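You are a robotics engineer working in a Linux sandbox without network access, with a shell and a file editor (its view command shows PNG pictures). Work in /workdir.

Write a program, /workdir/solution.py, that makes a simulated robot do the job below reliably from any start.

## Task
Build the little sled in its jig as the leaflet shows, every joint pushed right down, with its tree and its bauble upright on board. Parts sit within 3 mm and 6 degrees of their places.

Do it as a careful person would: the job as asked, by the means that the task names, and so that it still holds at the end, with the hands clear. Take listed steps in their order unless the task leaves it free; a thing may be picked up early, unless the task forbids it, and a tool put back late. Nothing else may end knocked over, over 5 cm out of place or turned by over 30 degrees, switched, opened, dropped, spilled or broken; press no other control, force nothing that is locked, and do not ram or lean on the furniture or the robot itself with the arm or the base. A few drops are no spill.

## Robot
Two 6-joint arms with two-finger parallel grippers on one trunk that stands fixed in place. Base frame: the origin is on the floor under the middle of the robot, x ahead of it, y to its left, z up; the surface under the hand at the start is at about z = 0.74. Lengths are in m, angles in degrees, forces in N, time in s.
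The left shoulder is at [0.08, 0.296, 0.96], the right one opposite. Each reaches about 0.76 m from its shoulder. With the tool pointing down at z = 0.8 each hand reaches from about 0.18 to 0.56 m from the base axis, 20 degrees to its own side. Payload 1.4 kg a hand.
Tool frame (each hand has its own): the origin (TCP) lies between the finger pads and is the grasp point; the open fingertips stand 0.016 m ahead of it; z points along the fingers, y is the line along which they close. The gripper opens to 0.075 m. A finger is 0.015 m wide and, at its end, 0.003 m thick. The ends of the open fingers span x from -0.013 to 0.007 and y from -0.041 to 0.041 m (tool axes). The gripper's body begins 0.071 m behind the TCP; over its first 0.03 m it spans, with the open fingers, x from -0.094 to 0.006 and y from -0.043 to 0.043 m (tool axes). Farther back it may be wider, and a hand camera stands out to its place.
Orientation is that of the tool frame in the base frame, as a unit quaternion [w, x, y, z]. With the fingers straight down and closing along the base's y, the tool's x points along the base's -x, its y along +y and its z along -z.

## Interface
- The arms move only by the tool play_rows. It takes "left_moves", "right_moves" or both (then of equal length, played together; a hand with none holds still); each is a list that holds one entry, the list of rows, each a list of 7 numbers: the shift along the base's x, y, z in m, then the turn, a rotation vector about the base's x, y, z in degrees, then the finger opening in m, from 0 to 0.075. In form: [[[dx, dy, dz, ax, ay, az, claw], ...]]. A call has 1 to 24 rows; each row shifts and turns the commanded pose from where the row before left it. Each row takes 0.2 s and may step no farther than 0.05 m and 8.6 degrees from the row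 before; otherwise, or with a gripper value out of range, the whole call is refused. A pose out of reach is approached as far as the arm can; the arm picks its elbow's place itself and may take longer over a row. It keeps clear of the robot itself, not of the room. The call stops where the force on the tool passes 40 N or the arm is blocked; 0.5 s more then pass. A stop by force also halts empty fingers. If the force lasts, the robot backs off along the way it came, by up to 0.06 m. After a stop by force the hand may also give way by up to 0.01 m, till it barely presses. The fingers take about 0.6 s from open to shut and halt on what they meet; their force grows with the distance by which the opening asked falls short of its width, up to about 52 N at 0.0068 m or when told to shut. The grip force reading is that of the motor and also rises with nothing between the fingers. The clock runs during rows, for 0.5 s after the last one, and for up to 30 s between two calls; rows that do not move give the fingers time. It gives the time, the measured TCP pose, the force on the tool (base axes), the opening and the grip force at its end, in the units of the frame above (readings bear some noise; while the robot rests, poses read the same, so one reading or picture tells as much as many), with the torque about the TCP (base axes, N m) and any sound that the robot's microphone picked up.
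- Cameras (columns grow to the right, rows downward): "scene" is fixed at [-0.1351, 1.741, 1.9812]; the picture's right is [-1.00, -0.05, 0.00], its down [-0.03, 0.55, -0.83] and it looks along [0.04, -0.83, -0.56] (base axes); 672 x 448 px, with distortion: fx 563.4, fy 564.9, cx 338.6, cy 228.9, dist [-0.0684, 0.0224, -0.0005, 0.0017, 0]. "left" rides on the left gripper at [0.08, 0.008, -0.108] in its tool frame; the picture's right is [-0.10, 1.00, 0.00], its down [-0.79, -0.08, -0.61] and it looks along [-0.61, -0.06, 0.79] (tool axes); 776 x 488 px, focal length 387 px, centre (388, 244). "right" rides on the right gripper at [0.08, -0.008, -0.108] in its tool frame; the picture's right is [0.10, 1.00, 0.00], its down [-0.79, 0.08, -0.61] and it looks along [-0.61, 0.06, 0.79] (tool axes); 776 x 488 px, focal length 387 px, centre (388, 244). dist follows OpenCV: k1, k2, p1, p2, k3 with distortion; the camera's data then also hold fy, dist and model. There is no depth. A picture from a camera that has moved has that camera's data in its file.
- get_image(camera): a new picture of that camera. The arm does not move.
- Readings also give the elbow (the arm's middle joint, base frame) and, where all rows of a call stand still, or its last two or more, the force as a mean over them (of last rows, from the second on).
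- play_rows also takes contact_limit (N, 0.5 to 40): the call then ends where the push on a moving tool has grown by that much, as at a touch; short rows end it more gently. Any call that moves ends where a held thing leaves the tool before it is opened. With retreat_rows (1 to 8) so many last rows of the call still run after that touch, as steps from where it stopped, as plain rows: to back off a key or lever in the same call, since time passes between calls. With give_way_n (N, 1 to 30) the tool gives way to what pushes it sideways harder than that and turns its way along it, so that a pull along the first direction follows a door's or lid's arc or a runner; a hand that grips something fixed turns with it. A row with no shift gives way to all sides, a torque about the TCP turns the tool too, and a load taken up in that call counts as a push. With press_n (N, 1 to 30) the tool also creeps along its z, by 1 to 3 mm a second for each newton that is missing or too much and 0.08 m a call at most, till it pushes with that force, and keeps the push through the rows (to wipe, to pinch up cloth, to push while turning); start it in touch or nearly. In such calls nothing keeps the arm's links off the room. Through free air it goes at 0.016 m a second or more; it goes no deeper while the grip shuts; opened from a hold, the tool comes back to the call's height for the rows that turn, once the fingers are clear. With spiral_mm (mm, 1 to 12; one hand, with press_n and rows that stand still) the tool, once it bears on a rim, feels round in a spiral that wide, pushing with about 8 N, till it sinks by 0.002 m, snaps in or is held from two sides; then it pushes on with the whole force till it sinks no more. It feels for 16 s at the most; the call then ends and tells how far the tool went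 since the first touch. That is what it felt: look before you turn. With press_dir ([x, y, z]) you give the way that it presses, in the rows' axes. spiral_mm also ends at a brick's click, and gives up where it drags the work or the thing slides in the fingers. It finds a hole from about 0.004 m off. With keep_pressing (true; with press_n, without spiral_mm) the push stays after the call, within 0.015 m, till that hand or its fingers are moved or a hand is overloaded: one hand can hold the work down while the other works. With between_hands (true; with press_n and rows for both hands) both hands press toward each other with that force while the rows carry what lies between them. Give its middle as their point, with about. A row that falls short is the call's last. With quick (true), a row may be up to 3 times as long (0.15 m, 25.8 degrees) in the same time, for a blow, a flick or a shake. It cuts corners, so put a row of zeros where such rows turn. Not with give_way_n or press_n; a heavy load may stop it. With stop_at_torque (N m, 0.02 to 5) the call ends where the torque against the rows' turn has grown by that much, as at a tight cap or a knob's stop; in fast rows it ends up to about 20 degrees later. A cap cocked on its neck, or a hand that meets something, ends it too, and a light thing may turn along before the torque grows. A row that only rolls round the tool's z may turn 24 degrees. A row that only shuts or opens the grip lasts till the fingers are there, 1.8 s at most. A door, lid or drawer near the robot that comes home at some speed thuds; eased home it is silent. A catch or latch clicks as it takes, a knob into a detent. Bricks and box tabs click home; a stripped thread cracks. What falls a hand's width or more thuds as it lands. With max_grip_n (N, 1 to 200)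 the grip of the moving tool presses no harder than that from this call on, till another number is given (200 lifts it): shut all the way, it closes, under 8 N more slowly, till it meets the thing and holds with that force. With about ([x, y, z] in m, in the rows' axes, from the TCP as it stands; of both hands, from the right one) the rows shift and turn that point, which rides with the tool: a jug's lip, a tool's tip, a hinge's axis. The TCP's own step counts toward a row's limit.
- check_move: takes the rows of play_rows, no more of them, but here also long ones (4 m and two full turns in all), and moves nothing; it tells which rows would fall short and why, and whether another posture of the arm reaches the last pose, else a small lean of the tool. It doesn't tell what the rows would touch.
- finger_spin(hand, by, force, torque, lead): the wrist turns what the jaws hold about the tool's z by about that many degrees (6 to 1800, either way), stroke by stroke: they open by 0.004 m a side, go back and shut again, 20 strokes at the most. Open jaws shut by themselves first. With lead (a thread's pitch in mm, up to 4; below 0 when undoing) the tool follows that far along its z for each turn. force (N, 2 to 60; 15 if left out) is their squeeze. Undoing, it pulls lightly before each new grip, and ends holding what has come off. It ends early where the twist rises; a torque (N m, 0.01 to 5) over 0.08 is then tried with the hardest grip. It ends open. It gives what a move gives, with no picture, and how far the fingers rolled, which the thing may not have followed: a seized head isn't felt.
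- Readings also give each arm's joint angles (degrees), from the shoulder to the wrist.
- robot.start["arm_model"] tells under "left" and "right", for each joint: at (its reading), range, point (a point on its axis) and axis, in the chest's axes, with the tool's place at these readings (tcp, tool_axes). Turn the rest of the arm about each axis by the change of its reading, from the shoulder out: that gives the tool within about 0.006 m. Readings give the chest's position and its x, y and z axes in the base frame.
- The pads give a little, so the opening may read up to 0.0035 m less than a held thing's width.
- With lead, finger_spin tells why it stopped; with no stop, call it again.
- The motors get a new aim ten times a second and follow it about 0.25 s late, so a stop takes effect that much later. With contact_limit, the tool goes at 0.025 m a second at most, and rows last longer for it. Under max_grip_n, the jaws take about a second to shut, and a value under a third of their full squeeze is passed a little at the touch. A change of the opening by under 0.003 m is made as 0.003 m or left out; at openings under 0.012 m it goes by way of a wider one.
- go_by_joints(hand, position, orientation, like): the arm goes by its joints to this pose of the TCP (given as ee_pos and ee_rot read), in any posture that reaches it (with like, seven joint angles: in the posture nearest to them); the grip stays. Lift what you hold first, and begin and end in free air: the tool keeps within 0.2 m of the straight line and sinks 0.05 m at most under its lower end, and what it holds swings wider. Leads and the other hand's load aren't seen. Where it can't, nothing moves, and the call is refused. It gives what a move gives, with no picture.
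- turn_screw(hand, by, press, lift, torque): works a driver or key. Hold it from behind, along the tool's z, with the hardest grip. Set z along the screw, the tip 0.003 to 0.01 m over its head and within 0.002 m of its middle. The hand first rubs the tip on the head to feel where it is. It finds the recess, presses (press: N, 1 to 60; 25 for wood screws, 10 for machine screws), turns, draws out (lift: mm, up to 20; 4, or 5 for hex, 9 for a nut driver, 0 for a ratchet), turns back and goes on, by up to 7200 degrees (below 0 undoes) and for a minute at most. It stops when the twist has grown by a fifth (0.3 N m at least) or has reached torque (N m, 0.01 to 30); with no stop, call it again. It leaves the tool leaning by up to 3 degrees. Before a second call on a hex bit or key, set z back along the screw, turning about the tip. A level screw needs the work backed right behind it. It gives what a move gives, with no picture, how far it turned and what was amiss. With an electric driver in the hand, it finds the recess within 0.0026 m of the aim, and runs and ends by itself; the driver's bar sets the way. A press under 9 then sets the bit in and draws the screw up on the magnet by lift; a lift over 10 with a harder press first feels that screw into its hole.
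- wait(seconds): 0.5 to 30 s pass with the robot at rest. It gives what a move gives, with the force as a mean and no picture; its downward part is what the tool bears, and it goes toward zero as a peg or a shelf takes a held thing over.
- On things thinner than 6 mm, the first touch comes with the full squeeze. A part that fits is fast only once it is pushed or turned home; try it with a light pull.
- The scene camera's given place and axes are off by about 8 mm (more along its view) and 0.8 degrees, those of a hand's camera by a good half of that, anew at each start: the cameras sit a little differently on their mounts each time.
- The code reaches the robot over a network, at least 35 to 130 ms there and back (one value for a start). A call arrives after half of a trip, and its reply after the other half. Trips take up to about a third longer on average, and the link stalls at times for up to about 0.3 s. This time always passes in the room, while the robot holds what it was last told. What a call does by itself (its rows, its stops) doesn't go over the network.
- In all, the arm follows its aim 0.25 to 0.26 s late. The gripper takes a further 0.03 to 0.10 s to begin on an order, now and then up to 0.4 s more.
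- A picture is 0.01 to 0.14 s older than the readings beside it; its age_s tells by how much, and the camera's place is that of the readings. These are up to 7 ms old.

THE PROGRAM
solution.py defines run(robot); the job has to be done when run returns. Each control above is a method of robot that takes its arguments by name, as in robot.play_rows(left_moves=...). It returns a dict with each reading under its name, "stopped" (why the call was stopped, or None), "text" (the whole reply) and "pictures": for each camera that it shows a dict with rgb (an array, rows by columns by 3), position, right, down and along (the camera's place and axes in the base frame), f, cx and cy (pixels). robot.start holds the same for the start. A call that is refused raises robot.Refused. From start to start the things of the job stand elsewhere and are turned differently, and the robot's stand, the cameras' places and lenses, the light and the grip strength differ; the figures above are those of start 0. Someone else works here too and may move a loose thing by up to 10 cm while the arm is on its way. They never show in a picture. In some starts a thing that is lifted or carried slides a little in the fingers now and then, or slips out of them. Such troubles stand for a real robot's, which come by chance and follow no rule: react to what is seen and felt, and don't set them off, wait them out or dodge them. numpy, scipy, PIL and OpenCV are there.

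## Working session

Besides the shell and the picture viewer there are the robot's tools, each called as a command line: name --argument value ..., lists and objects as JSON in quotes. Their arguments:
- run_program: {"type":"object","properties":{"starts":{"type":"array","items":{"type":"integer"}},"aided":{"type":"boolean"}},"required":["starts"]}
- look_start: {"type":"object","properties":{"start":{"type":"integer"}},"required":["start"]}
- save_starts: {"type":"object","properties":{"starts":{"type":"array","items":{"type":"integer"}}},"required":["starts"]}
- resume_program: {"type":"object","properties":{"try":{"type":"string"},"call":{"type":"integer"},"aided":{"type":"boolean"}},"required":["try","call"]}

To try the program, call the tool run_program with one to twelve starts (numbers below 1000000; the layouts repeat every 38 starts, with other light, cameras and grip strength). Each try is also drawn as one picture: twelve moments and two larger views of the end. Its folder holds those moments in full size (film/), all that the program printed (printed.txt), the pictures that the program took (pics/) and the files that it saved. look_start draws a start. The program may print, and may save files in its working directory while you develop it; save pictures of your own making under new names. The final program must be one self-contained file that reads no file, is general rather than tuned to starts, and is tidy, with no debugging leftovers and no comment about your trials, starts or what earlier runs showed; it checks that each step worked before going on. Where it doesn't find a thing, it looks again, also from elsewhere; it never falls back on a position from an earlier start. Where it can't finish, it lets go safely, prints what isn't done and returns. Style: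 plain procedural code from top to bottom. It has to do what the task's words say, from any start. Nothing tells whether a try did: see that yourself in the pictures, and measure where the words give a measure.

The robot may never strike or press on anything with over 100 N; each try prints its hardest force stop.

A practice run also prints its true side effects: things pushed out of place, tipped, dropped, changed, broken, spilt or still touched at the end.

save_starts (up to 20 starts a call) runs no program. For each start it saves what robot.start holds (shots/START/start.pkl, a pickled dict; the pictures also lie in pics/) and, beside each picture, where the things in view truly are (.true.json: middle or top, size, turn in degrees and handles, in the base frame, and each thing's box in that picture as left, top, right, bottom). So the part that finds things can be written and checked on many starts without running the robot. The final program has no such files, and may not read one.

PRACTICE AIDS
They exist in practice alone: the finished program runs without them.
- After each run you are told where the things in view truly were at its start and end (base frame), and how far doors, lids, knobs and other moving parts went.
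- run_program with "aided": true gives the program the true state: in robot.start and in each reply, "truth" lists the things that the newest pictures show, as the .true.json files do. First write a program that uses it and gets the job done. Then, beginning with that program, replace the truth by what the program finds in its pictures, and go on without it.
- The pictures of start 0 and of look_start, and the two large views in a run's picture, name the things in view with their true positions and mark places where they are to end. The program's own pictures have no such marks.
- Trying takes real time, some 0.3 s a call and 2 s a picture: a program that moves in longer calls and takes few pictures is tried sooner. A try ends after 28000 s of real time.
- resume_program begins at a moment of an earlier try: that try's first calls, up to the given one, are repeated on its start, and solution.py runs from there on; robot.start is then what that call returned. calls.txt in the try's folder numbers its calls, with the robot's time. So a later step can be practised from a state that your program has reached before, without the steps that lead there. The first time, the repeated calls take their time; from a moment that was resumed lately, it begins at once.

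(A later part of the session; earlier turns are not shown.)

```bash
cd /workdir; cat src/p1_shapes.py src/p2_vision.py
```

```text
"""Builds the little sled in its jig, in the order of the leaflet.

The hand cameras do all the measuring: the edges of known shapes are fitted to their pictures,
which places the hands, the loose parts and the part in the fingers relative to the jig.
World frame: the origin is on the table under the sled's deck, x to the sled's rear, z up.
Lengths are in metres (shapes are drawn in millimetres), angles in degrees.
"""
from itertools import islice, product

import cv2
import numpy as np
from scipy.linalg import block_diag
from scipy.optimize import least_squares
from scipy.spatial import cKDTree
from scipy.spatial.distance import cdist
from scipy.spatial.transform import Rotation

MM = 0.001
UP = np.array([0.0, 0.0, 1.0])


# ---------------------------------------------------------------- poses

def turn(x=0.0, y=0.0, z=0.0):
    """Rotation matrix for a rotation vector in degrees."""
    return Rotation.from_rotvec([x, y, z], degrees=True).as_matrix()


def turn_of(R):
    return Rotation.from_matrix(R).as_rotvec(degrees=True)


def pose(p=(0, 0, 0), R=np.eye(3)):
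    T = np.eye(4)
    T[:3, :3], T[:3, 3] = R, p
    return T


def at(x=0.0, y=0.0, z=0.0, yaw=0.0):
    """Level pose from millimetres and degrees."""
    return pose(np.array([x, y, z]) * MM, turn(z=yaw))


def inv(T):
    return np.linalg.inv(T)


def apply(T, points):
    return np.asarray(points) @ T[:3, :3].T + T[:3, 3]


def twist(v):
    """Pose for a small shift (m) and turn (degrees)."""
    return pose(v[:3], turn(*v[3:]))


def twist_of(T):
    return np.r_[T[:3, 3], turn_of(T[:3, :3])]


def shifted(T, shift):
    return pose(T[:3, 3] + shift, T[:3, :3])


def gap(A, B):
    """Shift and turn, in the outer axes, that take pose A to pose B."""
    return np.r_[B[:3, 3] - A[:3, 3], turn_of(B[:3, :3] @ A[:3, :3].T)]


def between(A, B, share):
    d = gap(A, B) * share
    return pose(A[:3, 3] + d[:3], turn(*d[3:]) @ A[:3, :3])


def norm(v):
    return np.linalg.norm(v, axis=-1)


def unit(v):
    return v / (norm(v)[..., None] + 1e-12)


def heading(v):
    return np.degrees(np.arctan2(v[1], v[0]))


def spread(shift, angle, lift=None, tilt=None):
    """Standard deviations of a pose, from millimetres and degrees."""
    lift, tilt = shift if lift is None else lift, angle if tilt is None else tilt
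    return np.array([shift * MM, shift * MM, lift * MM, tilt, tilt, angle]) + 1e-7


# ---------------------------------------------------------------- shapes
# A shape holds points on its edges, each with the edge's direction, the normals and finishes of
# its two faces and its kind, and a list of solids for occlusion and clearance.

BOARD, BOARD_SIDE, PLY, BURNT, RED, BLUE, YARN, GOLD, BLACK, PAPER = range(10)
TONE = np.array([0.7, 0.4, 0.55, 0.25, 0.55, 0.2, 0.55, 0.55, 0.2, 0.9])
RIDGE, GROOVE, SMOOTH = range(3)
AXES = {"z": np.eye(3), "y": turn(x=90), "x": np.array([[0.0, 0, 1], [1, 0, 0], [0, 1, 0]])}
CELLS_PER_MM = 4


def arc(x, y, radius, start, end, count, radius_y=None):
    a = np.radians(np.linspace(start, end, count))
    return list(zip(x + radius * np.cos(a), y + (radius_y or radius) * np.sin(a)))


def disc(x, y, radius):
    return arc(x, y, radius, 0, 345, 24)


def rectangle(x, y, length, width, radius=0):
    corners = ((1, 1, 0), (-1, 1, 90), (-1, -1, 180), (1, -1, 270))
    return [point for sx, sy, a in corners
            for point in arc(x + sx * (length / 2 - radius), y + sy * (width / 2 - radius), radius, a, a + 90,
                             5 if radius else 1)]


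def edge_rows(start, end, normal_a, normal_b, kind, finish_a, finish_b, step=2.0):
    start, end = np.array(start, float), np.array(end, float)
    count = int(norm(end - start) / step + 0.7)
    return [[*(start + (i + 0.5) / count * (end - start)), *unit(end - start), *normal_a, *normal_b,
             kind, finish_a, finish_b] for i in range(count)]


def make_shape(rows, solids=(), axis="z"):
    rows, A = np.array(rows).reshape(-1, 15), AXES[axis]
    return {"point": rows[:, :3] @ A.T * MM, "along": rows[:, 3:6] @ A.T, "a": rows[:, 6:9] @ A.T,
            "b": rows[:, 9:12] @ A.T, "kind": rows[:, 12].astype(int), "finish": rows[:, 13:].astype(int),
            "solids": list(solids)}


def solid(rings, low, high, axis="z"):
    """An extruded outline with holes, as a map of the signed distance to that outline."""
    rings = [np.array(ring, float) for ring in rings]
    corner, far = rings[0].min(0) - 1, rings[0].max(0) + 1
    mask = np.zeros(((far - corner)[::-1] * CELLS_PER_MM + 2).astype(int), np.uint8)
    cv2.fillPoly(mask, [np.round((ring - corner) * CELLS_PER_MM * 16).astype(np.int32) for ring in rings], 1, shift=4)
    depth = cv2.distanceTransform(1 - mask, cv2.DIST_L2, 5) - cv2.distanceTransform(mask, cv2.DIST_L2, 5)
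    return {"T": pose(R=AXES[axis]), "low": np.r_[corner, low] * MM, "high": np.r_[far, high] * MM,
            "depth": depth * (MM / CELLS_PER_MM)}


def prism(outline, low, high, axis, face, side, holes=(), ends=(0, 1), walls=True, filled=True):
    rows = []
    for index, ring in enumerate([outline, *holes]):
        P = np.array(ring, float)
        if (cv2.contourArea(P.astype(np.float32), True) > 0) == (index > 0):
            P = P[::-1]
        Q = np.roll(P, -1, 0)
        along = np.c_[unit(Q - P), np.zeros(len(P))]
        out = np.cross(along, UP)
        for i in range(len(P)):
            for end in ends:
                z = (low, high)[end]
                rows += edge_rows([*P[i], z], [*Q[i], z], UP * (2 * end - 1), out[i], RIDGE, face, side)
            if walls:
                kind = SMOOTH if along[i] @ along[i - 1] > 0.85 else RIDGE if out[i - 1] @ along[i] < 0 else GROOVE
                rows += edge_rows([*P[i], low], [*P[i], high], out[i - 1], out[i], kind, side, side)
    return make_shape(rows, [solid([outline, *holes], low, high, axis)] if filled else [], axis)


def cone(low, high, radius_low, radius_high, finish, ends=(0, 1), slices=1):
    rows, ring = [], np.c_[arc(0, 0, 1, 0, 350, 36), np.zeros(36)]
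    out = unit(unit(ring + np.roll(ring, -1, 0)) + UP * (radius_low - radius_high) / (high - low))
    rims = ring * radius_low + UP * low, ring * radius_high + UP * high
    for i in range(36):
        rows += edge_rows(rims[0][i], rims[1][i], out[i - 1], out[i], SMOOTH, finish, finish)
        for end in ends:
            rows += edge_rows(rims[end][i], rims[end][(i + 1) % 36], UP * (2 * end - 1), out[i], RIDGE, finish, finish,
                              step=1.5)
    z = np.linspace(low, high, slices + 1)
    radii = np.interp((z[1:] + z[:-1]) / 2, (low, high), (radius_low, radius_high))
    return make_shape(rows, [solid([disc(0, 0, r)], z[i], z[i + 1]) for i, r in enumerate(radii)])


def joined(*shapes):
    shape = {key: np.concatenate([s[key] for s in shapes]) for key in shapes[0] if key != "solids"}
    return {**shape, "solids": [body for s in shapes for body in s["solids"]]}


def board(outline, height, holes=()):
    return joined(prism(outline, 0, height, "z", BOARD, BOARD_SIDE, holes, ends=(1,), walls=False),
                  prism(outline, 0, height, "z", BOARD_SIDE, PLY, ends=(0,), walls=False, filled=False))


def notch(middle, mouth, bottom):
    lip = mouth + 2.1 * np.sign(bottom - mouth)
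    return [(middle + 6.2, mouth), (middle + 4.15, lip), (middle + 4.15, bottom),
            (middle - 4.15, bottom), (middle - 4.15, lip), (middle - 6.2, mouth)]


POST, BACK_POST, FORK, GAUGE, PEG = 52.5, 89.5, -115.5, 40.0, 42.0
TREE_HOLE, BAUBLE_HOLE, BALL = -28.0, 20.0, 22.5
FEET = [(55, 0), *notch(GAUGE, 0, 10), *notch(-GAUGE, 0, 10), (-55, 0)]


def runner_shape():
    outline = [(BACK_POST + 12.6, 0)]
    for x in (BACK_POST, POST, -POST):
        outline += [(x + 12.6, 12), (x + 12.6, 50), *notch(x, 50, 40), (x - 12.6, 50), (x - 16, 12)]
    outline += arc(-65.5, 56, 44, -99, -166.5, 8)[:-1] + arc(FORK, 56, 12.5, -55, 70, 8)
    outline += [(FORK + 4.25, 52), (FORK - 4.25, 52)] + arc(FORK, 56, 12.5, 110, 245, 8)
    return prism(outline + arc(-65.5, 56, 56, -168, -90, 11)[1:], -4, 4, "y", PLY, BURNT)


def bearer_shape():
    pegs = [joined(prism(rectangle(0, y, 8, 8), 22, 29.5, "z", PLY, PLY, ends=()),
                   prism(rectangle(0, y, 5.5, 5.5), 29.5, 32, "z", PLY, PLY, ends=(1,), walls=False))
            for y in (-PEG, 0, PEG)]
    return joined(prism(FEET + [(-55, 22), (55, 22)], -4, 4, "x", PLY, BURNT), *pegs)


def slat_shape(width, finish, holes=()):
    holes = [rectangle(-POST, 0, 8.3, 8.3), rectangle(POST, 0, 8.3, 8.3), *holes]
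    return prism(rectangle(0, 0, 155, width, 4.4), 0, 6, "z", finish, BURNT, holes)


def tow_bar_shape():
    ends = [joined(prism(disc(0, 0, 3.9), *sorted((s * 34, s * 46)), "y", PLY, PLY, ends=()),
                   prism(rectangle(0, 0, 15.8, 15.8), *sorted((s * 46, s * 58)), "y", RED, RED)) for s in (-1, 1)]
    return joined(prism(disc(0, 0, 6.6), -33.7, 33.7, "y", RED, RED), *ends)


def bauble_shape():
    """The origin is the middle of the ball; the ball's outline depends on the view and is added later."""
    shape = cone(21.5, 30, 6.3, 6.3, GOLD, ends=(1,))
    for z in np.arange(-BALL, BALL, 5):
        shape["solids"].append(solid([disc(0, 0, np.sqrt(BALL ** 2 - (z + 2.5) ** 2) - 0.8)], z, z + 5))
    shape["solids"].append(solid([disc(0, 0, 1.5)], 30, 41))
    return {**shape, "ball": BALL * MM}


def jig_shape():
    slots = [rectangle(3.8, y, 197.2, 8.2) for y in (-GAUGE, GAUGE)]
    arrow = [(-86, 0), (-66, -17.5), (-66, -6), (-50, -6), (-50, 6), (-66, 6), (-66, 17.5)]
    return joined(board(rectangle(-3, 0, 246.1, 136.2, 5), 16, slots),
                  prism(arrow, 16, 16.1, "z", BURNT, BOARD, ends=(1,), walls=False, filled=False))


def rack_shape():
    slots = [rectangle(x, 42, 9.4, 111.8) for x in (65, -15, -85)] + [rectangle(6.5, y, 197.5, 9.4) for y in (-85, -40)]
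    return board(rectangle(0, 0, 241, 211, 5), 11, slots)


def slat_rest_shape():
    rails = [prism(rectangle(x, 0, 8, 170), 4, 13, "z", BOARD, BOARD_SIDE, ends=(1,)) for x in (-39, 39)]
    return joined(board(rectangle(0, 0, 130, 170), 4), *rails)


def leaflet_shape():
    """The leaflet leans back on its stand; the origin is the middle of its foot."""
    corners, face = [(0, -210, 4), (0, 210, 4), (150, 210, 265), (150, -210, 265)], unit(np.array([-261.0, 0, 150]))
    rows = [row for a, b in zip(corners, corners[1:] + corners[:1])
            for row in edge_rows(a, b, face, unit(np.cross(np.subtract(b, a), face)), RIDGE, PAPER, PAPER, 8)]
    return make_shape(rows, [solid([[(-2, 0), (150, 265), (190, 0)]], -210, 210, "y")])


def make_shapes():
    return {
        "leaflet": leaflet_shape(),
        "jig": jig_shape(), "rack": rack_shape(), "slat rest": slat_rest_shape(),
        "ornament rack": board(rectangle(0, 0, 58, 138, 4), 16, [disc(0, 38, 12), disc(0, -40, 4)]),
        "runner": runner_shape(), "bearer": bearer_shape(),
        "wide slat": slat_shape(32, PLY, [disc(TREE_HOLE, 0, 3.2), disc(BAUBLE_HOLE, 0, 10.3)]),
        "narrow slat": slat_shape(20, RED),
        "backrest": prism(FEET + arc(0, 49.6, 55, 180, 0, 25, 30.4), -4, 4, "x", RED, BURNT),
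        "tow bar": tow_bar_shape(),
        "tree": joined(cone(0, 11, 3, 3, PLY, ends=(0,)), cone(11, 22, 10.5, 10.5, BURNT, ends=(0,)),
                       cone(22, 75, 14, 3.2, YARN, slices=6)),
        "bauble": bauble_shape(),
    }


def depth_at(body, xy):
    cell = ((xy - body["low"][:2]) * (CELLS_PER_MM / MM) + 0.5).astype(int)
    rows, columns = body["depth"].shape
    return body["depth"][cell[..., 1].clip(0, rows - 1), cell[..., 0].clip(0, columns - 1)]


def bounds_of(shape):
    corners = np.array([body["T"][:3, :3] @ body[end] for body in shape["solids"] for end in ("low", "high")])
    return corners.min(0), corners.max(0)


def distance_to(shape, T, points, limit=0.04):
    """Signed distance from points to a shape at pose T, up to a limit."""
    result, local = np.full(len(points), limit), apply(inv(T), points)
    low, high = bounds_of(shape)
    near = np.flatnonzero(((local > low - limit) & (local < high + limit)).all(1))
    for body in shape["solids"] if len(near) else ():
        P = local[near] @ body["T"][:3, :3]
        beyond = np.maximum(body["low"] - P, P - body["high"])
        flat, outside = depth_at(body, P[:, :2]), norm(beyond[:, :2].clip(0))
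        d = np.c_[np.where(outside > 0, np.hypot(flat, outside), flat), beyond[:, 2]]
        result[near] = np.minimum(result[near], norm(d.clip(0)) + d.max(1).clip(None, 0))
    return result


def hidden_by(shape, T, points):
    """Which points (camera frame) lie behind or inside a shape at pose T."""
    hidden, steps = np.zeros(len(points), bool), (np.arange(20) + 0.5) / 20
    for body in shape["solids"]:
        M = inv(T @ body["T"])
        eye, ray = M[:3, 3], points @ M[:3, :3].T + 1e-12
        t0, t1 = (body["low"] + 0.15 * MM - eye) / ray, (body["high"] - 0.15 * MM - eye) / ray
        enter, leave = np.minimum(t0, t1).max(1).clip(0), np.maximum(t0, t1).min(1).clip(None, 0.998)
        k = np.flatnonzero((enter < leave) & ~hidden)
        if not len(k):
            continue
        t = enter[k, None] + (leave - enter)[k, None] * steps
        hidden[k] = (depth_at(body, eye[:2] + t[..., None] * ray[k, None, :2]) < -0.4 * MM).any(1)
    return hidden


# ---------------------------------------------------------------- what the program knows
# THINGS: name -> kind, world pose "T", its uncertainty "sd", and for a held thing "hand" and its
# pose "in_hand". ARMS: hand -> arm model, calibration, last readings and the grip's world pose "T".

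SHAPES, THINGS, ARMS, STATE = {}, {}, {}, {}
HANDS = ("left", "right")


def other_than(hand):
    return HANDS[1 - HANDS.index(hand)]


def add_thing(name, kind, T, sd):
    THINGS[name] = {"kind": kind, "shape": SHAPES[kind], "T": T, "sd": sd, "hand": None}


def place_of(name):
    thing = THINGS[name]
    return ARMS[thing["hand"]]["T"] @ thing["in_hand"] if thing["hand"] else thing["T"]


# ---------------------------------------------------------------- the gripper, in its own frame
# The origin lies between the pads, 16 mm behind the middle of the fingertips; the axes are the tool's.

FINGER_Z = np.array([16, 10.5, 2, -6, -14, -20.6, -27, -37.8, -47, -62])
FINGER_THICKNESS = np.array([2.8, 4.1, 5.55, 6.95, 8.85, 11.65, 14.2, 18.75, 22.85, 26])


def finger_back(z):
    return -5 - (16 - z) * 0.933


def finger_shape(width):
    """The fingers' edges that the hand's own camera sees against the background."""
    rows = []
    for s in (-1, 1):
        y, inward = s * width / MM / 2, np.array([0, -s, 0])
        rows += edge_rows((5, y, 16), (-5, y, 16), inward, UP, RIDGE, BLACK, BLACK, 1)
        rows += edge_rows((-5, y, 16), (finger_back(-4), y, -4), inward, (-0.73, 0, 0.68), RIDGE, BLACK, BLACK, 1)
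        outer = np.c_[np.full(8, 5), y + s * FINGER_THICKNESS[:8], FINGER_Z[:8]]
        for a, b in zip(outer, outer[1:]):
            rows += edge_rows(a, b, (1, 0, 0), -inward, RIDGE, BLACK, BLACK, 1)
        rows += edge_rows((5, y, 16), outer[0], (1, 0, 0), UP, RIDGE, BLACK, BLACK, 0.5)
    return make_shape(rows)


def gripper_balls(width):
    """Centres and radii of balls that cover the fingers, the gripper's body and its camera."""
    balls = []
    for z in (14.5, 11, 7, 2, -3, -9, -16, -24, -33, -43, -54):
        r = np.interp(-z, -FINGER_Z, FINGER_THICKNESS) / 2
        back = finger_back(z) + 0.4 * r - 2
        for x in np.linspace(7 - r, back, int((7 - r - back) / max(r * 1.3, 3.5)) + 2):
            balls += [(x, s * (width / MM / 2 + r), z, r) for s in (-1, 1)]
    reach = max(33, width / MM / 2 + 20)
    balls += [(x, y, z, 12) for x in np.linspace(-84, -4, 6) for y in np.linspace(-reach, reach, 7) for z in (-76, -92)]
    balls += [(-44, 0, z, 36) for z in (-115, -140, -165, -190)]
    balls += [(x, 0, -118, 9) for x in range(0, 80, 12)] + [(86, y, -117, 17) for y in (-16, 0, 16)]
    return np.array(balls) * MM


# ---------------------------------------------------------------- pictures

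def pixels(view, points):
    return points[..., :2] / points[..., 2:].clip(0.005) * view["f"] + view["centre"]


def camera_of(view):
    """World pose of the camera; the view follows its arm's pose while that arm has not moved."""
    return view["T"] @ ARMS[view["hand"]]["camera"]


def mask_fingers(view, margin=4):
    to_camera, mask = inv(ARMS[view["hand"]]["camera"]), np.zeros(view["rgb"].shape[:2], np.uint8)
    for s in (-1, 1):
        y = s * view["width"] / MM / 2
        for i in range(len(FINGER_Z) - 1):
            corners = [(x, y + s * t, FINGER_Z[k]) for k in (i, i + 1)
                       for x, t in ((5, 0), (5, FINGER_THICKNESS[k]), (finger_back(FINGER_Z[k]), min(FINGER_Z[k], 0) / 15))]
            uv = pixels(view, apply(to_camera, np.array(corners) * MM))
            cv2.fillConvexPoly(mask, cv2.convexHull(uv.round().astype(np.int32)), 1)
    base = pixels(view, apply(to_camera, np.array([(5, -70, -52), (5, 70, -52), (5, 70, -90), (5, -70, -90)]) * MM))
    cv2.fillConvexPoly(mask, base.round().astype(np.int32), 1)
    view["free"] = cv2.dilate(mask, np.ones((2 * margin + 1, 2 * margin + 1), np.uint8)) == 0


def make_view(hand, picture):
    arm = ARMS[hand]
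    view = {"hand": hand, "rgb": picture["rgb"], "f": picture["f"], "T": arm["T"], "width": arm["width"],
            "centre": np.array([picture["cx"], picture["cy"]]) - 0.5, "joints": arm["joints"],
            "other": ARMS[other_than(hand)]["T"],
            "smooth": cv2.GaussianBlur(np.sqrt(picture["rgb"].astype(np.float32) / 255), (0, 0), 0.7)}
    mask_fingers(view)
    return view


def ball_outline(radius, centre, count=90):
    """The rim of a ball (or of a stack of them) as a camera sees it: points, directions and outward normals."""
    centre, a = centre[..., None, :], np.linspace(0, 2 * np.pi, count, endpoint=False)[:, None]
    sight, ratio = unit(centre), (radius / norm(centre)[..., None]).clip(0, 0.9)
    u = unit(np.cross(sight, (0, 1, 0)))
    out = np.cos(a) * u + np.sin(a) * np.cross(sight, u)
    return centre - sight * radius * ratio + out * radius * np.sqrt(1 - ratio ** 2), np.cross(sight, out), out


def visible_edges(view, shape, T, blockers=(), masked=True):
    """The edge points in view of a shape at T (camera frame): points, picture normals, brighter side."""
    P, R = apply(T, shape["point"]), T[:3, :3]
    a, b, along = shape["a"] @ R.T, shape["b"] @ R.T, shape["along"] @ R.T
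    sees_a, sees_b = (a * P).sum(1) < 0, (b * P).sum(1) < 0
    keep = np.choose(shape["kind"], [sees_a | sees_b, sees_a & sees_b, sees_a ^ sees_b])
    both, tone = sees_a & sees_b, TONE[shape["finish"]]
    rise = np.where(both, tone[:, 1] - tone[:, 0], 0.47 - np.where(sees_a, tone[:, 0], tone[:, 1]))
    toward = np.where(both[:, None], b - a, a + b) * (np.sign(rise) * (abs(rise) > 0.15))[:, None]
    P, along, toward = P[keep], along[keep], toward[keep]
    if "ball" in shape:
        P, along, toward = ball_outline(shape["ball"], T[:3, 3])
    k = np.flatnonzero(P[:, 2] > 0.03)
    uv, size = pixels(view, P[k]), np.array(view["free"].shape[::-1])
    k = k[((uv > 3) & (uv < size - 4)).all(1)]
    if masked:
        uv = pixels(view, P[k]).round().astype(int)
        k = k[view["free"][uv[:, 1], uv[:, 0]]]
    for other, T_other in [(shape, T), *blockers]:
        k = k[~hidden_by(other, T_other, P[k])] if len(k) else k
    k = k[norm(np.cross(unit(P[k]), along[k])) > 0.25]
    P, uv = P[k], pixels(view, P[k])
    normal = unit(pixels(view, P + along[k] * MM) - uv)[:, ::-1] * (-1, 1)
    return P, normal, np.sign(((pixels(view, P + toward[k] * MM) - uv) * normal).sum(1))


def edge_peaks(view, uv, normal, brighter, reach, keep=5):
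    """Offsets (px) and strengths (0 to 1) of the strongest edges along each normal."""
    s, profile = np.arange(-reach - 1, reach + 1.1, 0.5), 0
    for aside in (-1.5, 0, 1.5):
        q = (uv[:, None] + aside * normal[:, None, ::-1] * (1, -1) + s[:, None] * normal[:, None]).astype(np.float32)
        profile = profile + cv2.remap(view["smooth"], q[..., 0], q[..., 1], cv2.INTER_LINEAR,
                                      borderMode=cv2.BORDER_REPLICATE) / 3
    step = profile[:, 2:] - profile[:, :-2]
    slope = norm(step)
    before, here, after = slope[:, :-2], slope[:, 1:-1], slope[:, 2:]
    strength = ((here >= after) & (here > before)) * np.clip((here - 0.008) / 0.03, 0, 1)
    strength *= np.where(step[:, 1:-1, 0] * brighter[:, None] < 0, 0.15, 1)
    offset = s[2:-2] + 0.25 * ((before - after) / np.minimum(before - 2 * here + after, -1e-9)).clip(-1, 1)
    best = np.argsort(-strength * (1 + here), 1)[:, :keep]
    return np.take_along_axis(offset, best, 1), np.take_along_axis(strength, best, 1)


def pixel_rows(view, P, normal, frame):
    """How far each edge point moves along its normal per twist (m, degrees) of a frame (camera axes)."""
    g = np.c_[normal, -(normal * P[:, :2]).sum(1) / P[:, 2]] * (view["f"] / P[:, 2:])
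    return np.c_[g @ frame[:3, :3], np.radians(np.cross(P - frame[:3, 3], g) @ frame[:3, :3])]


def solve_edges(rows, offset, strength, prior, so_far, widths):
    """The twists that draw the edge points onto the peaks: step, inlier weights, information."""
    step = np.zeros(len(prior))
    for width in widths:
        pull = strength * np.exp(-0.5 * ((offset - (rows @ step)[:, None]) / width) ** 2)
        total = pull.sum(1)
        target, weight = (pull * offset).sum(1) / (total + 1e-12), total / (total + 0.15)
        weighted = rows.T * (weight / (8 * width ** 2))
        information = weighted @ rows
        step = np.linalg.solve(information + prior, weighted @ target - prior @ so_far)
    return step, np.minimum(total * 1.5, 1), information


WIDE = ((26, (12, 10, 8, 8)), (16, (7, 6, 5, 4)), (10, (4, 3, 2.5, 2)), (5, (1.5, 1.2, 1, 1)), (3, (1, 0.8, 0.8)))
NEAR, FINE = WIDE[2:], WIDE[3:]


def fit_camera_mount(hand, views):
    """Places the camera on its gripper from the outline of the fingers."""
    arm, so_far, prior = ARMS[hand], np.zeros(6), np.diag(spread(4, 0.4) ** -2)
    for reach, widths in WIDE[:1] + WIDE:
        rows, peaks, T = [], [], inv(arm["camera"])
        for view in views:
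            P, normal, brighter = visible_edges(view, finger_shape(view["width"]), T, masked=False)
            rows.append(-pixel_rows(view, P, normal, np.eye(4)))
            peaks.append(edge_peaks(view, pixels(view, P), normal, brighter, reach))
        step, inlier, _ = solve_edges(np.vstack(rows), *np.concatenate(peaks, 1), prior, so_far, widths)
        arm["camera"], so_far = arm["camera"] @ twist(step), so_far + step
    for view in views:
        mask_fingers(view)
    return inlier.mean()


def edges_in_sight(view, name, places, grips):
    """The edge points of a thing that neither other things nor the other gripper hide."""
    to_camera, other = inv(camera_of(view)), other_than(view["hand"])
    scene = {n: (THINGS[n]["shape"], to_camera @ T) for n, T in places.items()}
    P, normal, brighter = visible_edges(view, *scene[name], [scene[n] for n in scene if n != name])
    k = ~behind_gripper(other, to_camera @ grips.get(other, view["other"]), P)
    return P[k], normal[k], brighter[k]


def fit(views, names, stages=NEAR):
    """Moves the views and the named things, within their uncertainties, till the edges match the
    pictures. Returns for each thing the share of its edge points that match, and their number."""
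    column = [slice(6 * i, 6 * i + 6) for i in range(len(views) + len(names))]
    of_thing, of_hand = dict(zip(names, column[len(views):])), {v["hand"]: c for v, c in zip(views, column)}
    prior = block_diag(*[inv(view["prior"]) for view in views], *[np.diag(THINGS[name]["sd"] ** -2) for name in names])
    so_far, result = np.zeros(len(prior)), {name: (0.0, 0) for name in names}
    for reach, widths in stages:
        rows, peaks, owners = [], [], []
        grips = {view["hand"]: view["T"] for view in views if view["joints"] is ARMS[view["hand"]]["joints"]}
        places = {name: grips.get(t["hand"], ARMS[t["hand"]]["T"]) @ t["in_hand"] if t["hand"] else t["T"]
                  for name, t in THINGS.items()}
        for (view, of_view), name in product(zip(views, column), names):
            P, normal, brighter = edges_in_sight(view, name, places, grips if view["hand"] in grips else {})
            if len(P) < 5:
                continue
            holder, to_camera, J = THINGS[name]["hand"], inv(camera_of(view)), np.zeros((len(P), len(prior)))
            frame = places[name] @ inv(THINGS[name]["in_hand"]) if holder else pose(places[name][:3, 3])
            J[:, of_thing[name]] = pixel_rows(view, P, normal, to_camera @ frame)
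            if holder in of_hand:
                J[:, of_hand[holder]] = J[:, of_thing[name]]
            J[:, of_view] -= pixel_rows(view, P, normal, to_camera @ view["T"])
            rows.append(J)
            peaks.append(edge_peaks(view, pixels(view, P), normal, brighter, reach))
            owners += [name] * len(P)
        if not rows:
            return result
        step, inlier, information = solve_edges(np.vstack(rows), *np.concatenate(peaks, 1), prior, so_far, widths)
        so_far += step
        for view, of_view in zip(views, column):
            view["T"] = view["T"] @ twist(step[of_view])
        for name in names:
            thing, move = THINGS[name], twist(step[of_thing[name]])
            if thing["hand"]:
                thing["in_hand"] = move @ thing["in_hand"]
            else:
                thing["T"] = pose(thing["T"][:3, 3]) @ move @ pose(R=thing["T"][:3, :3])
    covariance = inv(information + prior)
    for view, of_view in zip(views, column):
        view["covariance"] = covariance[of_view, of_view]
    for name in names:
        mine = inlier[np.array(owners) == name]
        result[name] = (mine.mean() if len(mine) else 0.0, len(mine))
    return result


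def behind_gripper(hand, T, points):
    """Which points (camera frame) the gripper at T hides."""
    balls = gripper_balls(ARMS[hand]["width"])
    centres, distance = apply(T, balls[:, :3]), norm(points)[:, None]
    along = np.clip(unit(points) @ centres.T, 0, distance)
    miss = (centres ** 2).sum(1) - 2 * along * (unit(points) @ centres.T) + along ** 2
    return (miss < (balls[:, 3] + 1.2 * MM) ** 2).any(1)
```

```bash
cd /workdir; cat src/p3_arms.py src/p4_routes.py src/p5_grasps.py
```

```text
# ---------------------------------------------------------------- the arms
# Joints: turn, shoulder, elbow, wrist pitch, wrist side, roll. An arm's readings miss the true grip
# by a "bias" that a Kalman filter learns from the pictures: a shift of the shoulder, a twist of the
# tool, joint offsets, sag under gravity and a passing error in each joint.

SHOULDERS = {"left": np.array([0.06, 0.3, 0.96]), "right": np.array([0.06, -0.3, 0.96])}
LINKS = np.array([(0, 0, 0), (0.02, 0, 0), (0, 0, 0.264), (0.245, 0, 0.06), (0.074, 0, 0), (0, 0, 0)])
JOINT_AXES = np.eye(3)[[2, 1, 1, 1, 2, 0]]
JOINT_SIGNS = {"left": (-1, 1, 1, 1, 1, -1), "right": (1, 1, 1, 1, -1, 1)}
TOOL = pose((0.1663, 0, -0.044), turn(y=90))
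LIMITS = np.array([(-140, 140), (-88, 118), (-62, 85), (-88, 88), (-88, 88), (-118, 118)])
STIFFNESS = np.array([80, 80, 80, 10, 10, 10])
FRICTION = np.array([0.08, 0.2, 0.1, 0.15, 0.15, 0.15])
DEAD_BAND = np.array([0.03, 0.03, 0.03, 0.06, 0.06, 0.15])
SHIFT, TWIST, OFFSET, SAG, PASSING = slice(0, 3), slice(3, 9), slice(9, 15), slice(15, 21), slice(21, 27)
BIAS_SD = np.r_[[0.008] * 3, [0.005] * 3, [2.0] * 3, 1.5, [1.0] * 5, [0.3] * 6, [0.15] * 3, [0.3] * 3]


def joint_frames(hand, q):
    frames = [pose(SHOULDERS[hand])]
    for link, R in zip(LINKS, Rotation.from_rotvec(JOINT_AXES * q[:, None], degrees=True).as_matrix()):
        frames.append(frames[-1] @ pose(link, R))
    return np.array(frames[1:] + [frames[-1] @ TOOL])


def joints_for(hand, T):
    """Joint angles for tool poses in the base frame, and how many degrees the tightest joint has left."""
    W = T @ inv(TOOL)
    x, y, z = np.moveaxis(W[..., :3, 3] - SHOULDERS[hand], -1, 0)
    yaw = np.arctan2(y, x)
    c, s = np.cos(yaw)[..., None], np.sin(yaw)[..., None]
    ahead, aside = c * W[..., 0, :3] + s * W[..., 1, :3], c * W[..., 1, :3] - s * W[..., 0, :3]
    pitch = np.arctan2(-W[..., 2, 0], ahead[..., 0])
    out, up = np.hypot(x, y) - LINKS[1, 0] - LINKS[4, 0] * np.cos(pitch), z + LINKS[4, 0] * np.sin(pitch)
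    upper, fore = norm(LINKS[2:4])
    bend = np.arccos(((out ** 2 + up ** 2 - upper ** 2 - fore ** 2) / (2 * upper * fore)).clip(-1, 1))
    shoulder = np.arctan2(out, up) - np.arctan2(fore * np.sin(bend), upper + fore * np.cos(bend))
    elbow = bend - np.arctan2(LINKS[3, 0], LINKS[3, 2])
    q = np.degrees(np.stack([yaw, shoulder, elbow, pitch - shoulder - elbow, np.arcsin(aside[..., 0].clip(-1, 1)),
                             np.arctan2(-aside[..., 2], aside[..., 1])], -1))
    return q, np.minimum(q - LIMITS[:, 0], LIMITS[:, 1] - q).min(-1)


def joint_errors(hand, q, bias):
    frames = joint_frames(hand, q)
    masses = ((2, 1.0, frames[2, :3, 3]), (3, 0.8, frames[3, :3, 3]), (6, 0.8, apply(frames[5], (0.06, 0, 0))))
    load = [sum(mass * np.cross(p - frames[i, :3, 3], -9.8 * UP) @ frames[i, :3, :3] @ JOINT_AXES[i]
                for last, mass, p in masses if i < last) for i in range(6)]
    return bias[OFFSET] + bias[SAG] * load + bias[PASSING]


def true_pose(hand, q, bias):
    T = joint_frames(hand, q + joint_errors(hand, q, bias))[-1]
    return STATE["base"] @ shifted(T, bias[SHIFT]) @ twist(bias[TWIST])


def rough_joints(hand, T):
    """Joints and their margin for world poses of the grip, with the joint errors of the present posture."""
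    arm = ARMS[hand]
    q, margin = joints_for(hand, pose(-arm["bias"][SHIFT]) @ inv(STATE["base"]) @ T @ inv(twist(arm["bias"][TWIST])))
    q = q - joint_errors(hand, arm["joints"], arm["bias"])
    return q, np.minimum(margin, np.minimum(q - LIMITS[:, 0], LIMITS[:, 1] - q).min(-1))


def posture_for(hand, T):
    """What the joints read when the grip is at the world pose T."""
    arm, q = ARMS[hand], rough_joints(hand, T)[0]
    return q + joint_errors(hand, arm["joints"], arm["bias"]) - joint_errors(hand, q, arm["bias"])


def reading_for(hand, T):
    return joint_frames(hand, posture_for(hand, T))[-1]


def bias_rows(hand, q):
    bias = ARMS[hand]["bias"]
    back = inv(true_pose(hand, q, bias))
    return np.array([twist_of(back @ true_pose(hand, q, bias + step)) / step.max() for step in np.diag(BIAS_SD) / 20]).T


def learn(view):
    """Takes the fitted pose of a view's hand into its arm's bias."""
    hand, arm = view["hand"], ARMS[view["hand"]]
    J = bias_rows(hand, view["joints"])
    prior = J @ arm["covariance"] @ J.T
    gain = arm["covariance"] @ J.T @ inv(prior)
    for _ in range(2):
        arm["bias"] = arm["bias"] + gain @ twist_of(inv(true_pose(hand, view["joints"], arm["bias"])) @ view["T"])
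    arm["covariance"] = arm["covariance"] - gain @ (prior - view["covariance"]) @ gain.T
    arm["T"] = true_pose(hand, arm["joints"], arm["bias"])


def forget(hand, q_before, q):
    """The passing errors fade as the arm moves."""
    arm, kept = ARMS[hand], np.ones(len(BIAS_SD))
    kept[PASSING] = np.exp(-(norm(q - q_before) + 0.3) / 20)
    arm["bias"] = arm["bias"] * kept
    arm["covariance"] = arm["covariance"] * np.outer(kept, kept) + np.diag((1 - kept ** 2) * BIAS_SD ** 2)


def take_readings(reply):
    for hand, arm in ARMS.items():
        q = (np.delete(reply[hand + "_joint angles"], 2) - (0, 0, 90, 0, 90, 0)) * JOINT_SIGNS[hand]
        read = pose(reply[hand + "_ee_pos"], joint_frames(hand, q)[-1, :3, :3])
        q = joints_for(hand, read)[0]
        forget(hand, arm.get("joints", q), q)
        arm.update(read=read, joints=q, T=true_pose(hand, q, arm["bias"]), width=reply[hand + "_width"],
                   squeeze=reply[hand + "_finger_force"],
                   force=STATE["base"][:3, :3] @ reply[hand + "_contact_force"])


def set_up(robot):
    SHAPES.update(make_shapes())
    STATE.update(robot=robot, base=pose(-TABLE * UP))
    for hand in HANDS:
        ARMS[hand] = {"bias": np.zeros(len(BIAS_SD)), "covariance": np.diag(BIAS_SD ** 2), "claw": OPEN,
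                      "holds": None, "adrift": False}
    take_readings(robot.start)
    for hand, arm in ARMS.items():
        picture = robot.start["pictures"][hand]
        axes = Rotation.from_matrix(np.array([picture[key] for key in ("right", "down", "along")]).T).as_matrix()
        arm.update(aim=arm["read"], camera=inv(arm["read"]) @ pose(picture["position"], axes))


def expect(view):
    """Puts a view where its arm's readings and bias say that it was taken."""
    arm, J = ARMS[view["hand"]], bias_rows(view["hand"], view["joints"])
    view["T"] = true_pose(view["hand"], view["joints"], arm["bias"])
    view["prior"] = view["covariance"] = J @ arm["covariance"] @ J.T
    return view


def look(hand):
    return expect(make_view(hand, STATE["robot"].get_image(camera=hand)["pictures"][hand]))


# ---------------------------------------------------------------- moving

TABLE, OPEN = 0.74, 0.075


def play(hand, aims, claw=None, rest=0, stride=0.045, swing=8.0, **options):
    """Takes the commanded pose (base frame) through the aims. Returns why it fell short, if it did."""
    arm, rows = ARMS[hand], []
    arm["claw"] = arm["claw"] if claw is None else float(np.clip(claw, 0, OPEN))
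    for aim in aims:
        step = gap(arm["aim"], aim)
        count = int(max(norm(step[:3]) / stride, norm(step[3:]) / swing)) + 1
        rows += [[*step / count, arm["claw"]]] * count
        arm["aim"] = aim
    rows = np.array(rows + [[0] * 6 + [arm["claw"]]] * rest).tolist()
    for first in range(0, len(rows), 24):
        reply = STATE["robot"].play_rows(**{hand + "_moves": [rows[first:first + 24]]}, **options)
        take_readings(reply)
        if reply["stopped"] or "out of reach" in reply["text"]:
            arm["aim"], arm["adrift"] = arm["read"], not reply["stopped"]
            return reply["stopped"] or "out of reach"
    return None


def glide(hand, T, **options):
    return play(hand, [reading_for(hand, T)], **options)


def swing_through(hand, postures):
    """Moves the joints evenly from posture to posture, pausing at each."""
    start, aims = joints_for(hand, ARMS[hand]["aim"])[0], []
    for end in postures:
        steps = np.linspace(start, end, int(abs(end - start).max() / 5) + 2)
        aims += [joint_frames(hand, q)[-1] for q in (*steps[1:], end)]
        start = end
    return play(hand, aims)


def nudge(hand, T):
    """Moves the command by what the joints still lack of the posture for T, and a little more where they turn back."""
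    arm = ARMS[hand]
    miss, lead = posture_for(hand, T) - arm["joints"], joints_for(hand, arm["aim"])[0] - arm["joints"]
    way = np.sign(miss) * (abs(miss) > DEAD_BAND)
    lead = np.where(way * lead < FRICTION * abs(way), (lead + way * FRICTION) / 2, lead)
    return play(hand, [joint_frames(hand, arm["joints"] + lead + miss * np.where(abs(miss) > 0.6, 1, 0.8))[-1]], rest=1, stride=0.015)


def settle(hand, T, within=0.6 * MM, tries=6):
    """Glides to T and works off what the joints' friction leaves."""
    for _ in range(tries):
        stopped = nudge(hand, T)
        if stopped or norm(gap(ARMS[hand]["T"], T)[:3] * (1, 1, 0.6)) < within:
            return stopped
    return None


def loaded_aim(hand, T, force, point):
    """The command under which the arm, held at T, bears on a point with a force (both in the world frame)."""
    bias, q = ARMS[hand]["bias"], posture_for(hand, T)
    frames = STATE["base"] @ pose(bias[SHIFT]) @ joint_frames(hand, q + joint_errors(hand, q, bias))[:6]
    torque = (np.cross(point - frames[:, :3, 3], force) * np.einsum("ijk,ik->ij", frames[:, :3, :3], JOINT_AXES)).sum(1)
    return joint_frames(hand, q + np.degrees(torque / STIFFNESS))[-1]

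# ---------------------------------------------------------------- keeping clear

TRUNK = np.array([(-0.3, -0.42, 0), (0.16, 0.42, 0.855)])
ARM_GAP, PATH_GAP = 0.03, 0.025


def moved_balls(T, balls):
    """Balls (centre, radius) carried by one pose or by a stack of poses."""
    centres = balls[:, :3] @ np.swapaxes(T[..., :3, :3], -1, -2) + T[..., None, :3, 3]
    return np.concatenate([centres, np.broadcast_to(balls[:, 3:], (*centres.shape[:-1], 1))], -1)


def shape_balls(shape, T):
    balls = np.c_[shape["point"][::5], np.full(len(shape["point"][::5]), MM)]
    return moved_balls(T, np.r_[balls, [[0, 0, 0, shape["ball"]]]] if "ball" in shape else balls)


def hand_balls(hand):
    """The gripper with what it holds, in the grip's frame."""
    arm = ARMS[hand]
    balls, held = gripper_balls(max(arm["width"], arm["claw"])), THINGS.get(arm["holds"])
    return np.r_[balls, shape_balls(held["shape"], held["in_hand"])] if held else balls


def link_balls(hand, q):
    """The shoulder's foot and the upper arm (9 balls), then the forearm."""
    frames = joint_frames(hand, q)
    shoulder, elbow, wrist = frames[1:4, :3, 3]
    centres = np.r_[np.linspace(shoulder - (0.01, 0, 0.1), shoulder, 3), np.linspace(shoulder, elbow, 6),
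                    np.linspace(apply(frames[2], (0, 0, 0.06)), wrist, 6)]
    return moved_balls(STATE["base"], np.c_[centres, np.full(15, 0.045)])


def arm_balls(hand, q=None):
    q = ARMS[hand]["joints"] if q is None else q
    return np.r_[link_balls(hand, q), moved_balls(true_pose(hand, q, ARMS[hand]["bias"]), hand_balls(hand))]


def ball_gap(first, second):
    return (cdist(first[:, :3], second[:, :3]) - first[:, 3:] - second[:, 3]).min()


def clearance(balls, names=None):
    """Least distance of each set of balls from the table, the trunk and the things that stand about."""
    P = balls[..., :3].reshape(-1, 3)
    in_base = apply(inv(STATE["base"]), P)
    distance = np.minimum(P[:, 2], norm(np.maximum(TRUNK[0] - in_base, in_base - TRUNK[1]).clip(0)))
    for name in THINGS if names is None else names:
        if not THINGS[name]["hand"]:
            distance = np.minimum(distance, distance_to(THINGS[name]["shape"], THINGS[name]["T"], P, 0.075))
    return (distance.reshape(balls.shape[:-1]) - balls[..., 3]).min(-1)


def path_is_clear(hand, postures, others):
    """Whether an even swing through the postures keeps off the room, the arm itself and the given balls."""
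    steps = np.concatenate([np.linspace(a, b, int(abs(b - a).max() / 2.5) + 2) for a, b in zip(postures, postures[1:])])
    carried, bias = hand_balls(hand), ARMS[hand]["bias"]
    links = np.array([link_balls(hand, q) for q in steps])
    hands = moved_balls(np.array([true_pose(hand, q, bias) for q in steps]), carried)
    room = clearance(np.concatenate([links[:, 9:], hands], 1))
    way = np.r_[0, np.cumsum(norm(np.diff(hands[:, 0, :3], axis=0)))]
    need = np.minimum(room[0] + 0.15 * way, room[-1] + 0.15 * (way[-1] - way)).clip(0, PATH_GAP) - 2 * MM
    if (room < need).any():
        return False
    for limit, gaps in ((0.005, [ball_gap(a[:9], b[::3]) for a, b in zip(links, hands)]),
                        (ARM_GAP, [ball_gap(np.r_[a, b[::3]], others) for a, b in zip(links, hands)])):
        if min(gaps) < min(limit, gaps[0] - MM, max(gaps[-1] - MM, limit - 0.01)):
            return False
    return True


def raised(hand, T, lift):
    """The posture for T lifted by so much, or as far as the arm can; the wrist gives way for the rest."""
    q = posture_for(hand, shifted(T, UP * lift))
    return q.clip(LIMITS[:, 0] + 2, LIMITS[:, 1] - 2)


def route(hand, T, others):
    """Postures that take the hand to T without touching anything, or None."""
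    arm, dice = ARMS[hand], np.random.default_rng(0)
    start, end = arm["joints"], posture_for(hand, T)
    ways = [[]]
    for height in (0.12, 0.17, 0.22, 0.28):
        ways.append([raised(hand, pose_, height - pose_[2, 3]) for pose_ in (arm["T"], T) if pose_[2, 3] < height])
    for _ in range(25):
        way = ways[dice.integers(2, 5)]
        via = (start + end) / 2 + dice.normal(0, 12, 6) + (0, -25, 10, 0, 0, 0)
        ways.append(way[:1] + [via.clip(LIMITS[:, 0] + 5, LIMITS[:, 1] - 5)] + way[1:])
    for way in ways:
        if path_is_clear(hand, [start, *way, end], others):
            return [*way, end]
    return None


def parking_pose(hand):
    side = 1 if hand == "left" else -1
    return STATE["base"] @ pose((0.3, 0.42 * side, 1.0), turn(z=25 * side) @ turn(y=-10) @ DOWNWARD)


def find_feet(hand):
    """After a row that fell short the commanded pose is unknown: this names one again."""
    arm = ARMS[hand]
    x, y, z, w = Rotation.from_matrix(arm["read"][:3, :3]).as_quat()
    like = np.insert(arm["joints"] * JOINT_SIGNS[hand], 2, 0) + (0, 0, 0, 90, 0, 90, 0)
    try:
        arm["aim"] = arm["read"]
        take_readings(STATE["robot"].go_by_joints(hand=hand, position=arm["read"][:3, 3].tolist(),
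                                                  orientation=[w, x, y, z], like=like.tolist()))
        arm["adrift"] = False
    except STATE["robot"].Refused:
        pass


def travel(hand, T, may_park=True):
    """Brings the hand to T through free air; the other hand makes room if need be."""
    other = other_than(hand)
    for _ in range(3):
        way = route(hand, T, arm_balls(other))
        if way and not swing_through(hand, way):
            if ARMS[hand]["adrift"]:
                find_feet(hand)
            return True
        if may_park:
            may_park = False
            travel(other, parking_pose(other), False)
        elif not way:
            break
    return False


# ---------------------------------------------------------------- places to look from

DOWNWARD = np.diag([-1.0, 1, -1])


def viewpoint(hand, target, bearing, dip, distance):
    """The grip's pose from which its camera has the target in the free half of its picture."""
    sight = turn(z=bearing) @ turn(y=dip)[:, 0]
    R = turn(z=bearing) @ turn(y=dip - 71.4) @ DOWNWARD
    return pose(target - sight * distance - R @ ARMS[hand]["camera"][:3, 3], R)


def viewpoints(hand, target, bearing, dip, others):
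    """Clear poses that show the target, nearest first to the wanted bearing and dip."""
    wishes = [(abs(turned) / 25 + abs(tilted) / 12 + abs(distance - 0.33) / 0.06, bearing + turned, dip + tilted, distance)
              for turned in range(-90, 91, 15) for tilted in (0, 10, 20, 30) for distance in (0.28, 0.33, 0.39, 0.46)]
    poses = np.array([viewpoint(hand, target, *wish[1:]) for wish in sorted(wishes)])
    postures, margins = rough_joints(hand, poses)
    for T, q in zip(poses[margins > 4], postures[margins > 4]):
        balls = arm_balls(hand, q)
        if clearance(balls[9:]) > PATH_GAP and ball_gap(balls, others) > ARM_GAP + 0.01 and ball_gap(balls[:9], balls[15:]) > 0.01:
            yield T

# ---------------------------------------------------------------- choosing grasps
# A pinch is a point of a part, the axis along which the fingers close on it, the width there and a cost.

X, Y = np.eye(3)[:2]
PINCHES = {
    "runner": [((POST, 0, 34), Y, 8, 0), ((-POST, 0, 34), Y, 8, 2), ((-POST, 0, 43), X, 26, 3), ((BACK_POST - 18.5, 0, 43), X, 62.2, 4)],
    "bearer": [((0, 0, 15), X, 8, 0), ((0, 0, 27), Y, 8, 2)],
    "wide slat": [((0, 0, 3), Y, 32, 0)],
    "narrow slat": [((0, 0, 3), Y, 20, 0)],
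    "backrest": [((0, 0, 64), X, 8, 0), ((0, 35, 55), X, 8, 2), ((0, -35, 55), X, 8, 2)],
    "tow bar": [((0, 0, 0), turn(y=a) @ X, 13.2, 0) for a in (0, -15, 15, -30, 30)],
    "tree": [((0, 0, 28), Y, 28, 0)],
    "bauble": [((0, 0, 0), Y, 45, 0)],
}
FLIP = turn(z=180)
SPINS = [turn(z=a) for a in range(0, 360, 10)]
SYMMETRIES = {
    "runner": [turn()], "backrest": [turn()], "bearer": [turn(), FLIP], "tree": SPINS, "bauble": SPINS,
    "wide slat": [turn(), turn(x=180)], "narrow slat": [turn(), FLIP, turn(x=180), turn(y=180)],
    "tow bar": [turn(y=a) @ R for a in (0, 90, 180, 270) for R in (turn(), FLIP)],
}
# How a part can rest on the table: the height of its origin, its turn and the cost of leaving it so.
RESTS = {
    "runner": [(4, turn(x=90), 0), (4, turn(x=-90), 0), (0, turn(), 3)],
    "bearer": [(0, turn(), 0), (4, turn(y=90), 1), (4, turn(y=-90), 1)],
    "wide slat": [(0, turn(), 0)], "narrow slat": [(0, turn(), 0)], "tow bar": [(7.9, turn(), 0)],
    "backrest": [(4, turn(y=90), 0), (4, turn(y=-90), 0), (0, turn(), 4)],
    "tree": [(18.1, turn(y=101.5), 0), (0, turn(), 12)],
    "bauble": [(BALL, turn(), 0), (BALL, turn(y=100), 1)],
}
CLAW_ROOM, HOVER, MOVE_COST = 0.012, 0.045, 8


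def grasps_of(kind):
    """All grasps of a kind of part: the grip's poses in the part's frame, the widths and the costs."""
    if "grasps" not in SHAPES[kind]:
        poses, widths, costs = [], [], []
        for point, axis, width, cost in PINCHES[kind]:
            square = unit(UP - axis * axis[2])
            for angle, side, (beyond, shallow) in product(range(0, 360, 5), (1, -1), BITES):
                ahead = turn(*axis * angle) @ square
                R = np.c_[np.cross(side * axis, ahead), side * axis, ahead]
                poses.append(pose(np.array(point) * MM + ahead * (beyond - 16) * MM, R))
                widths.append(width * MM)
                costs.append(cost + shallow)
        poses, widths, costs = np.array(poses), np.array(widths), np.array(costs)
        fits = np.zeros(len(poses), bool)
        for width in set(widths):
            balls = moved_balls(poses[widths == width], gripper_balls(width + 2 * MM))
            fits[widths == width] = (distance_to(SHAPES[kind], np.eye(4), balls[..., :3].reshape(-1, 3), 0.04)
                                     .reshape(balls.shape[:2]) > balls[..., 3]).all(1)
        SHAPES[kind]["grasps"] = poses[fits], widths[fits], costs[fits]
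    return SHAPES[kind]["grasps"]


BITES = ((10, 0), (6, 0.4), (2, 1.2), (0, 2.5), (-2, 4))


def twins(kind, T):
    """The poses in which a part looks just as it does at T."""
    middle = pose(UP * 3 * MM * ("slat" in kind))
    if SYMMETRIES[kind] is SPINS and abs(T[2, 2]) < 0.97:
        T = T @ pose(R=turn(z=heading(T[2, :2])))
    return np.array([T @ middle @ pose(R=R) @ inv(middle) for R in SYMMETRIES[kind]])


def way_out(G):
    """The direction in which open fingers leave a grasp: upward, square to their closing axis."""
    return unit(UP - G[..., :3, 1] * G[..., 2:3, 1])


def grasp_costs(kind, places, obstacles):
    """For each hand and grasp of a part at any of the places: the cost, infinite where it won't do, and the place."""
    grasps, widths, _ = grasps_of(kind)
    G = places[:, None] @ grasps
    slope, lean = np.degrees(np.arcsin(abs(G[..., 2, 1]).clip(0, 1))), np.degrees(np.arccos((-G[..., 2, 2]).clip(-1, 1)))
    costs = np.full((2, *lean.shape), np.inf)
    k = (slope < (35 if kind == "tow bar" else 20)) & (lean < 85)
    for h, hand in enumerate(HANDS):
        above = G[k] + pose(UP * 0.025, np.zeros((3, 3))) - pose(R=np.zeros((3, 3)))
        margin = np.minimum(rough_joints(hand, G[k])[1], rough_joints(hand, above)[1])
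        costs[h][k] = np.where(margin > 2.5, 8 / margin.clip(1), np.inf) + (lean[k] / 32) ** 2 + (slope[k] / 15) ** 2
    for width in set(widths):
        k = np.isfinite(costs).any(0) & (widths == width)
        balls = moved_balls(G[k], gripper_balls(min(width + CLAW_ROOM, OPEN)))
        room, out = (balls[..., 2] - balls[..., 3]).min(-1) + 0.7 * MM, np.c_[way_out(G[k]), np.zeros(k.sum())]
        for lift in (0, 0.012, 0.028) if obstacles else ():
            left = room > MM
            room[left] = np.minimum(room[left], clearance(balls[left] + out[left, None] * lift, obstacles))
        costs[:, k] += np.where(room > MM, 2 * MM / room.clip(MM), np.inf)
    return costs.min(1).ravel(), places[np.tile(costs.argmin(1), 1).ravel()]


def resting_places(name):
    """Poses on free stretches of the table in which the part could be left to take a new grasp."""
    kind, others = THINGS[name]["kind"], [n for n in THINGS if n != name]
    spots = free_spots(others, norm(np.subtract(*bounds_of(SHAPES[kind]))) / 2 + 0.025)
    return [(pose((*spot[:2], height * MM), turn(z=yaw) @ R) @ pose(-middle_of(kind) * (R.T @ UP == 0)), cost)
            for spot in spots for height, R, cost in RESTS[kind] for yaw in range(0, 360, 20)]


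def middle_of(kind):
    return np.mean(bounds_of(SHAPES[kind]), 0)


def plan_move(name, goals, dislike):
    """The next move toward one of the goals (pose, cost): hand, grasp, the part's pose before and after,
    and whether that is the goal. Where no single grasp serves well, the part is first set down elsewhere."""
    kind, others = THINGS[name]["kind"], [n for n in THINGS if n != name]
    grasps, widths, base = grasps_of(kind)
    base = np.tile(base, 2) + dislike
    start, start_place = grasp_costs(kind, twins(kind, THINGS[name]["T"]), others)
    ends = [grasp_costs(kind, twins(kind, T), others) for T, _ in goals]
    end_costs = np.array([costs + cost for (costs, _), (_, cost) in zip(ends, goals)])
    end = end_costs.min(0) + base
    best = int(np.argmin(start + end))
    total, place, final = (start + end)[best], ends[end_costs[:, best].argmin()][1][best], True
    if total > start.min() + end.min() + MOVE_COST + 2 and np.isfinite(start.min() + end.min()):
        rests = resting_places(name)
        table = np.array([grasp_costs(kind, twins(kind, T), ())[0] for T, _ in rests]).reshape(len(rests), len(end))
        stay = np.array([cost for _, cost in rests]) + MOVE_COST
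        onward = (table + end).min(1) + stay
        useful = np.argsort(onward)[:40]
        onward = np.minimum(onward, np.min([(table + table[r] + base).min(1) + onward[r] for r in useful], 0, initial=np.inf) + stay)
        for r in np.argsort((start + base + table).min(1) + onward)[:6]:
            costs, places = grasp_costs(kind, twins(kind, rests[r][0]), others)
            g = int(np.argmin(start + base + costs))
            if (start + base + costs)[g] + onward[r] < total:
                total, best, place, final = (start + base + costs)[g] + onward[r], g, places[g], False
    if not np.isfinite(total):
        return None
    g = best % len(grasps)
    return {"hand": HANDS[best // len(grasps)], "grasp": grasps[g], "width": widths[g], "from": start_place[best],
            "to": place, "final": final, "cost": total}
```

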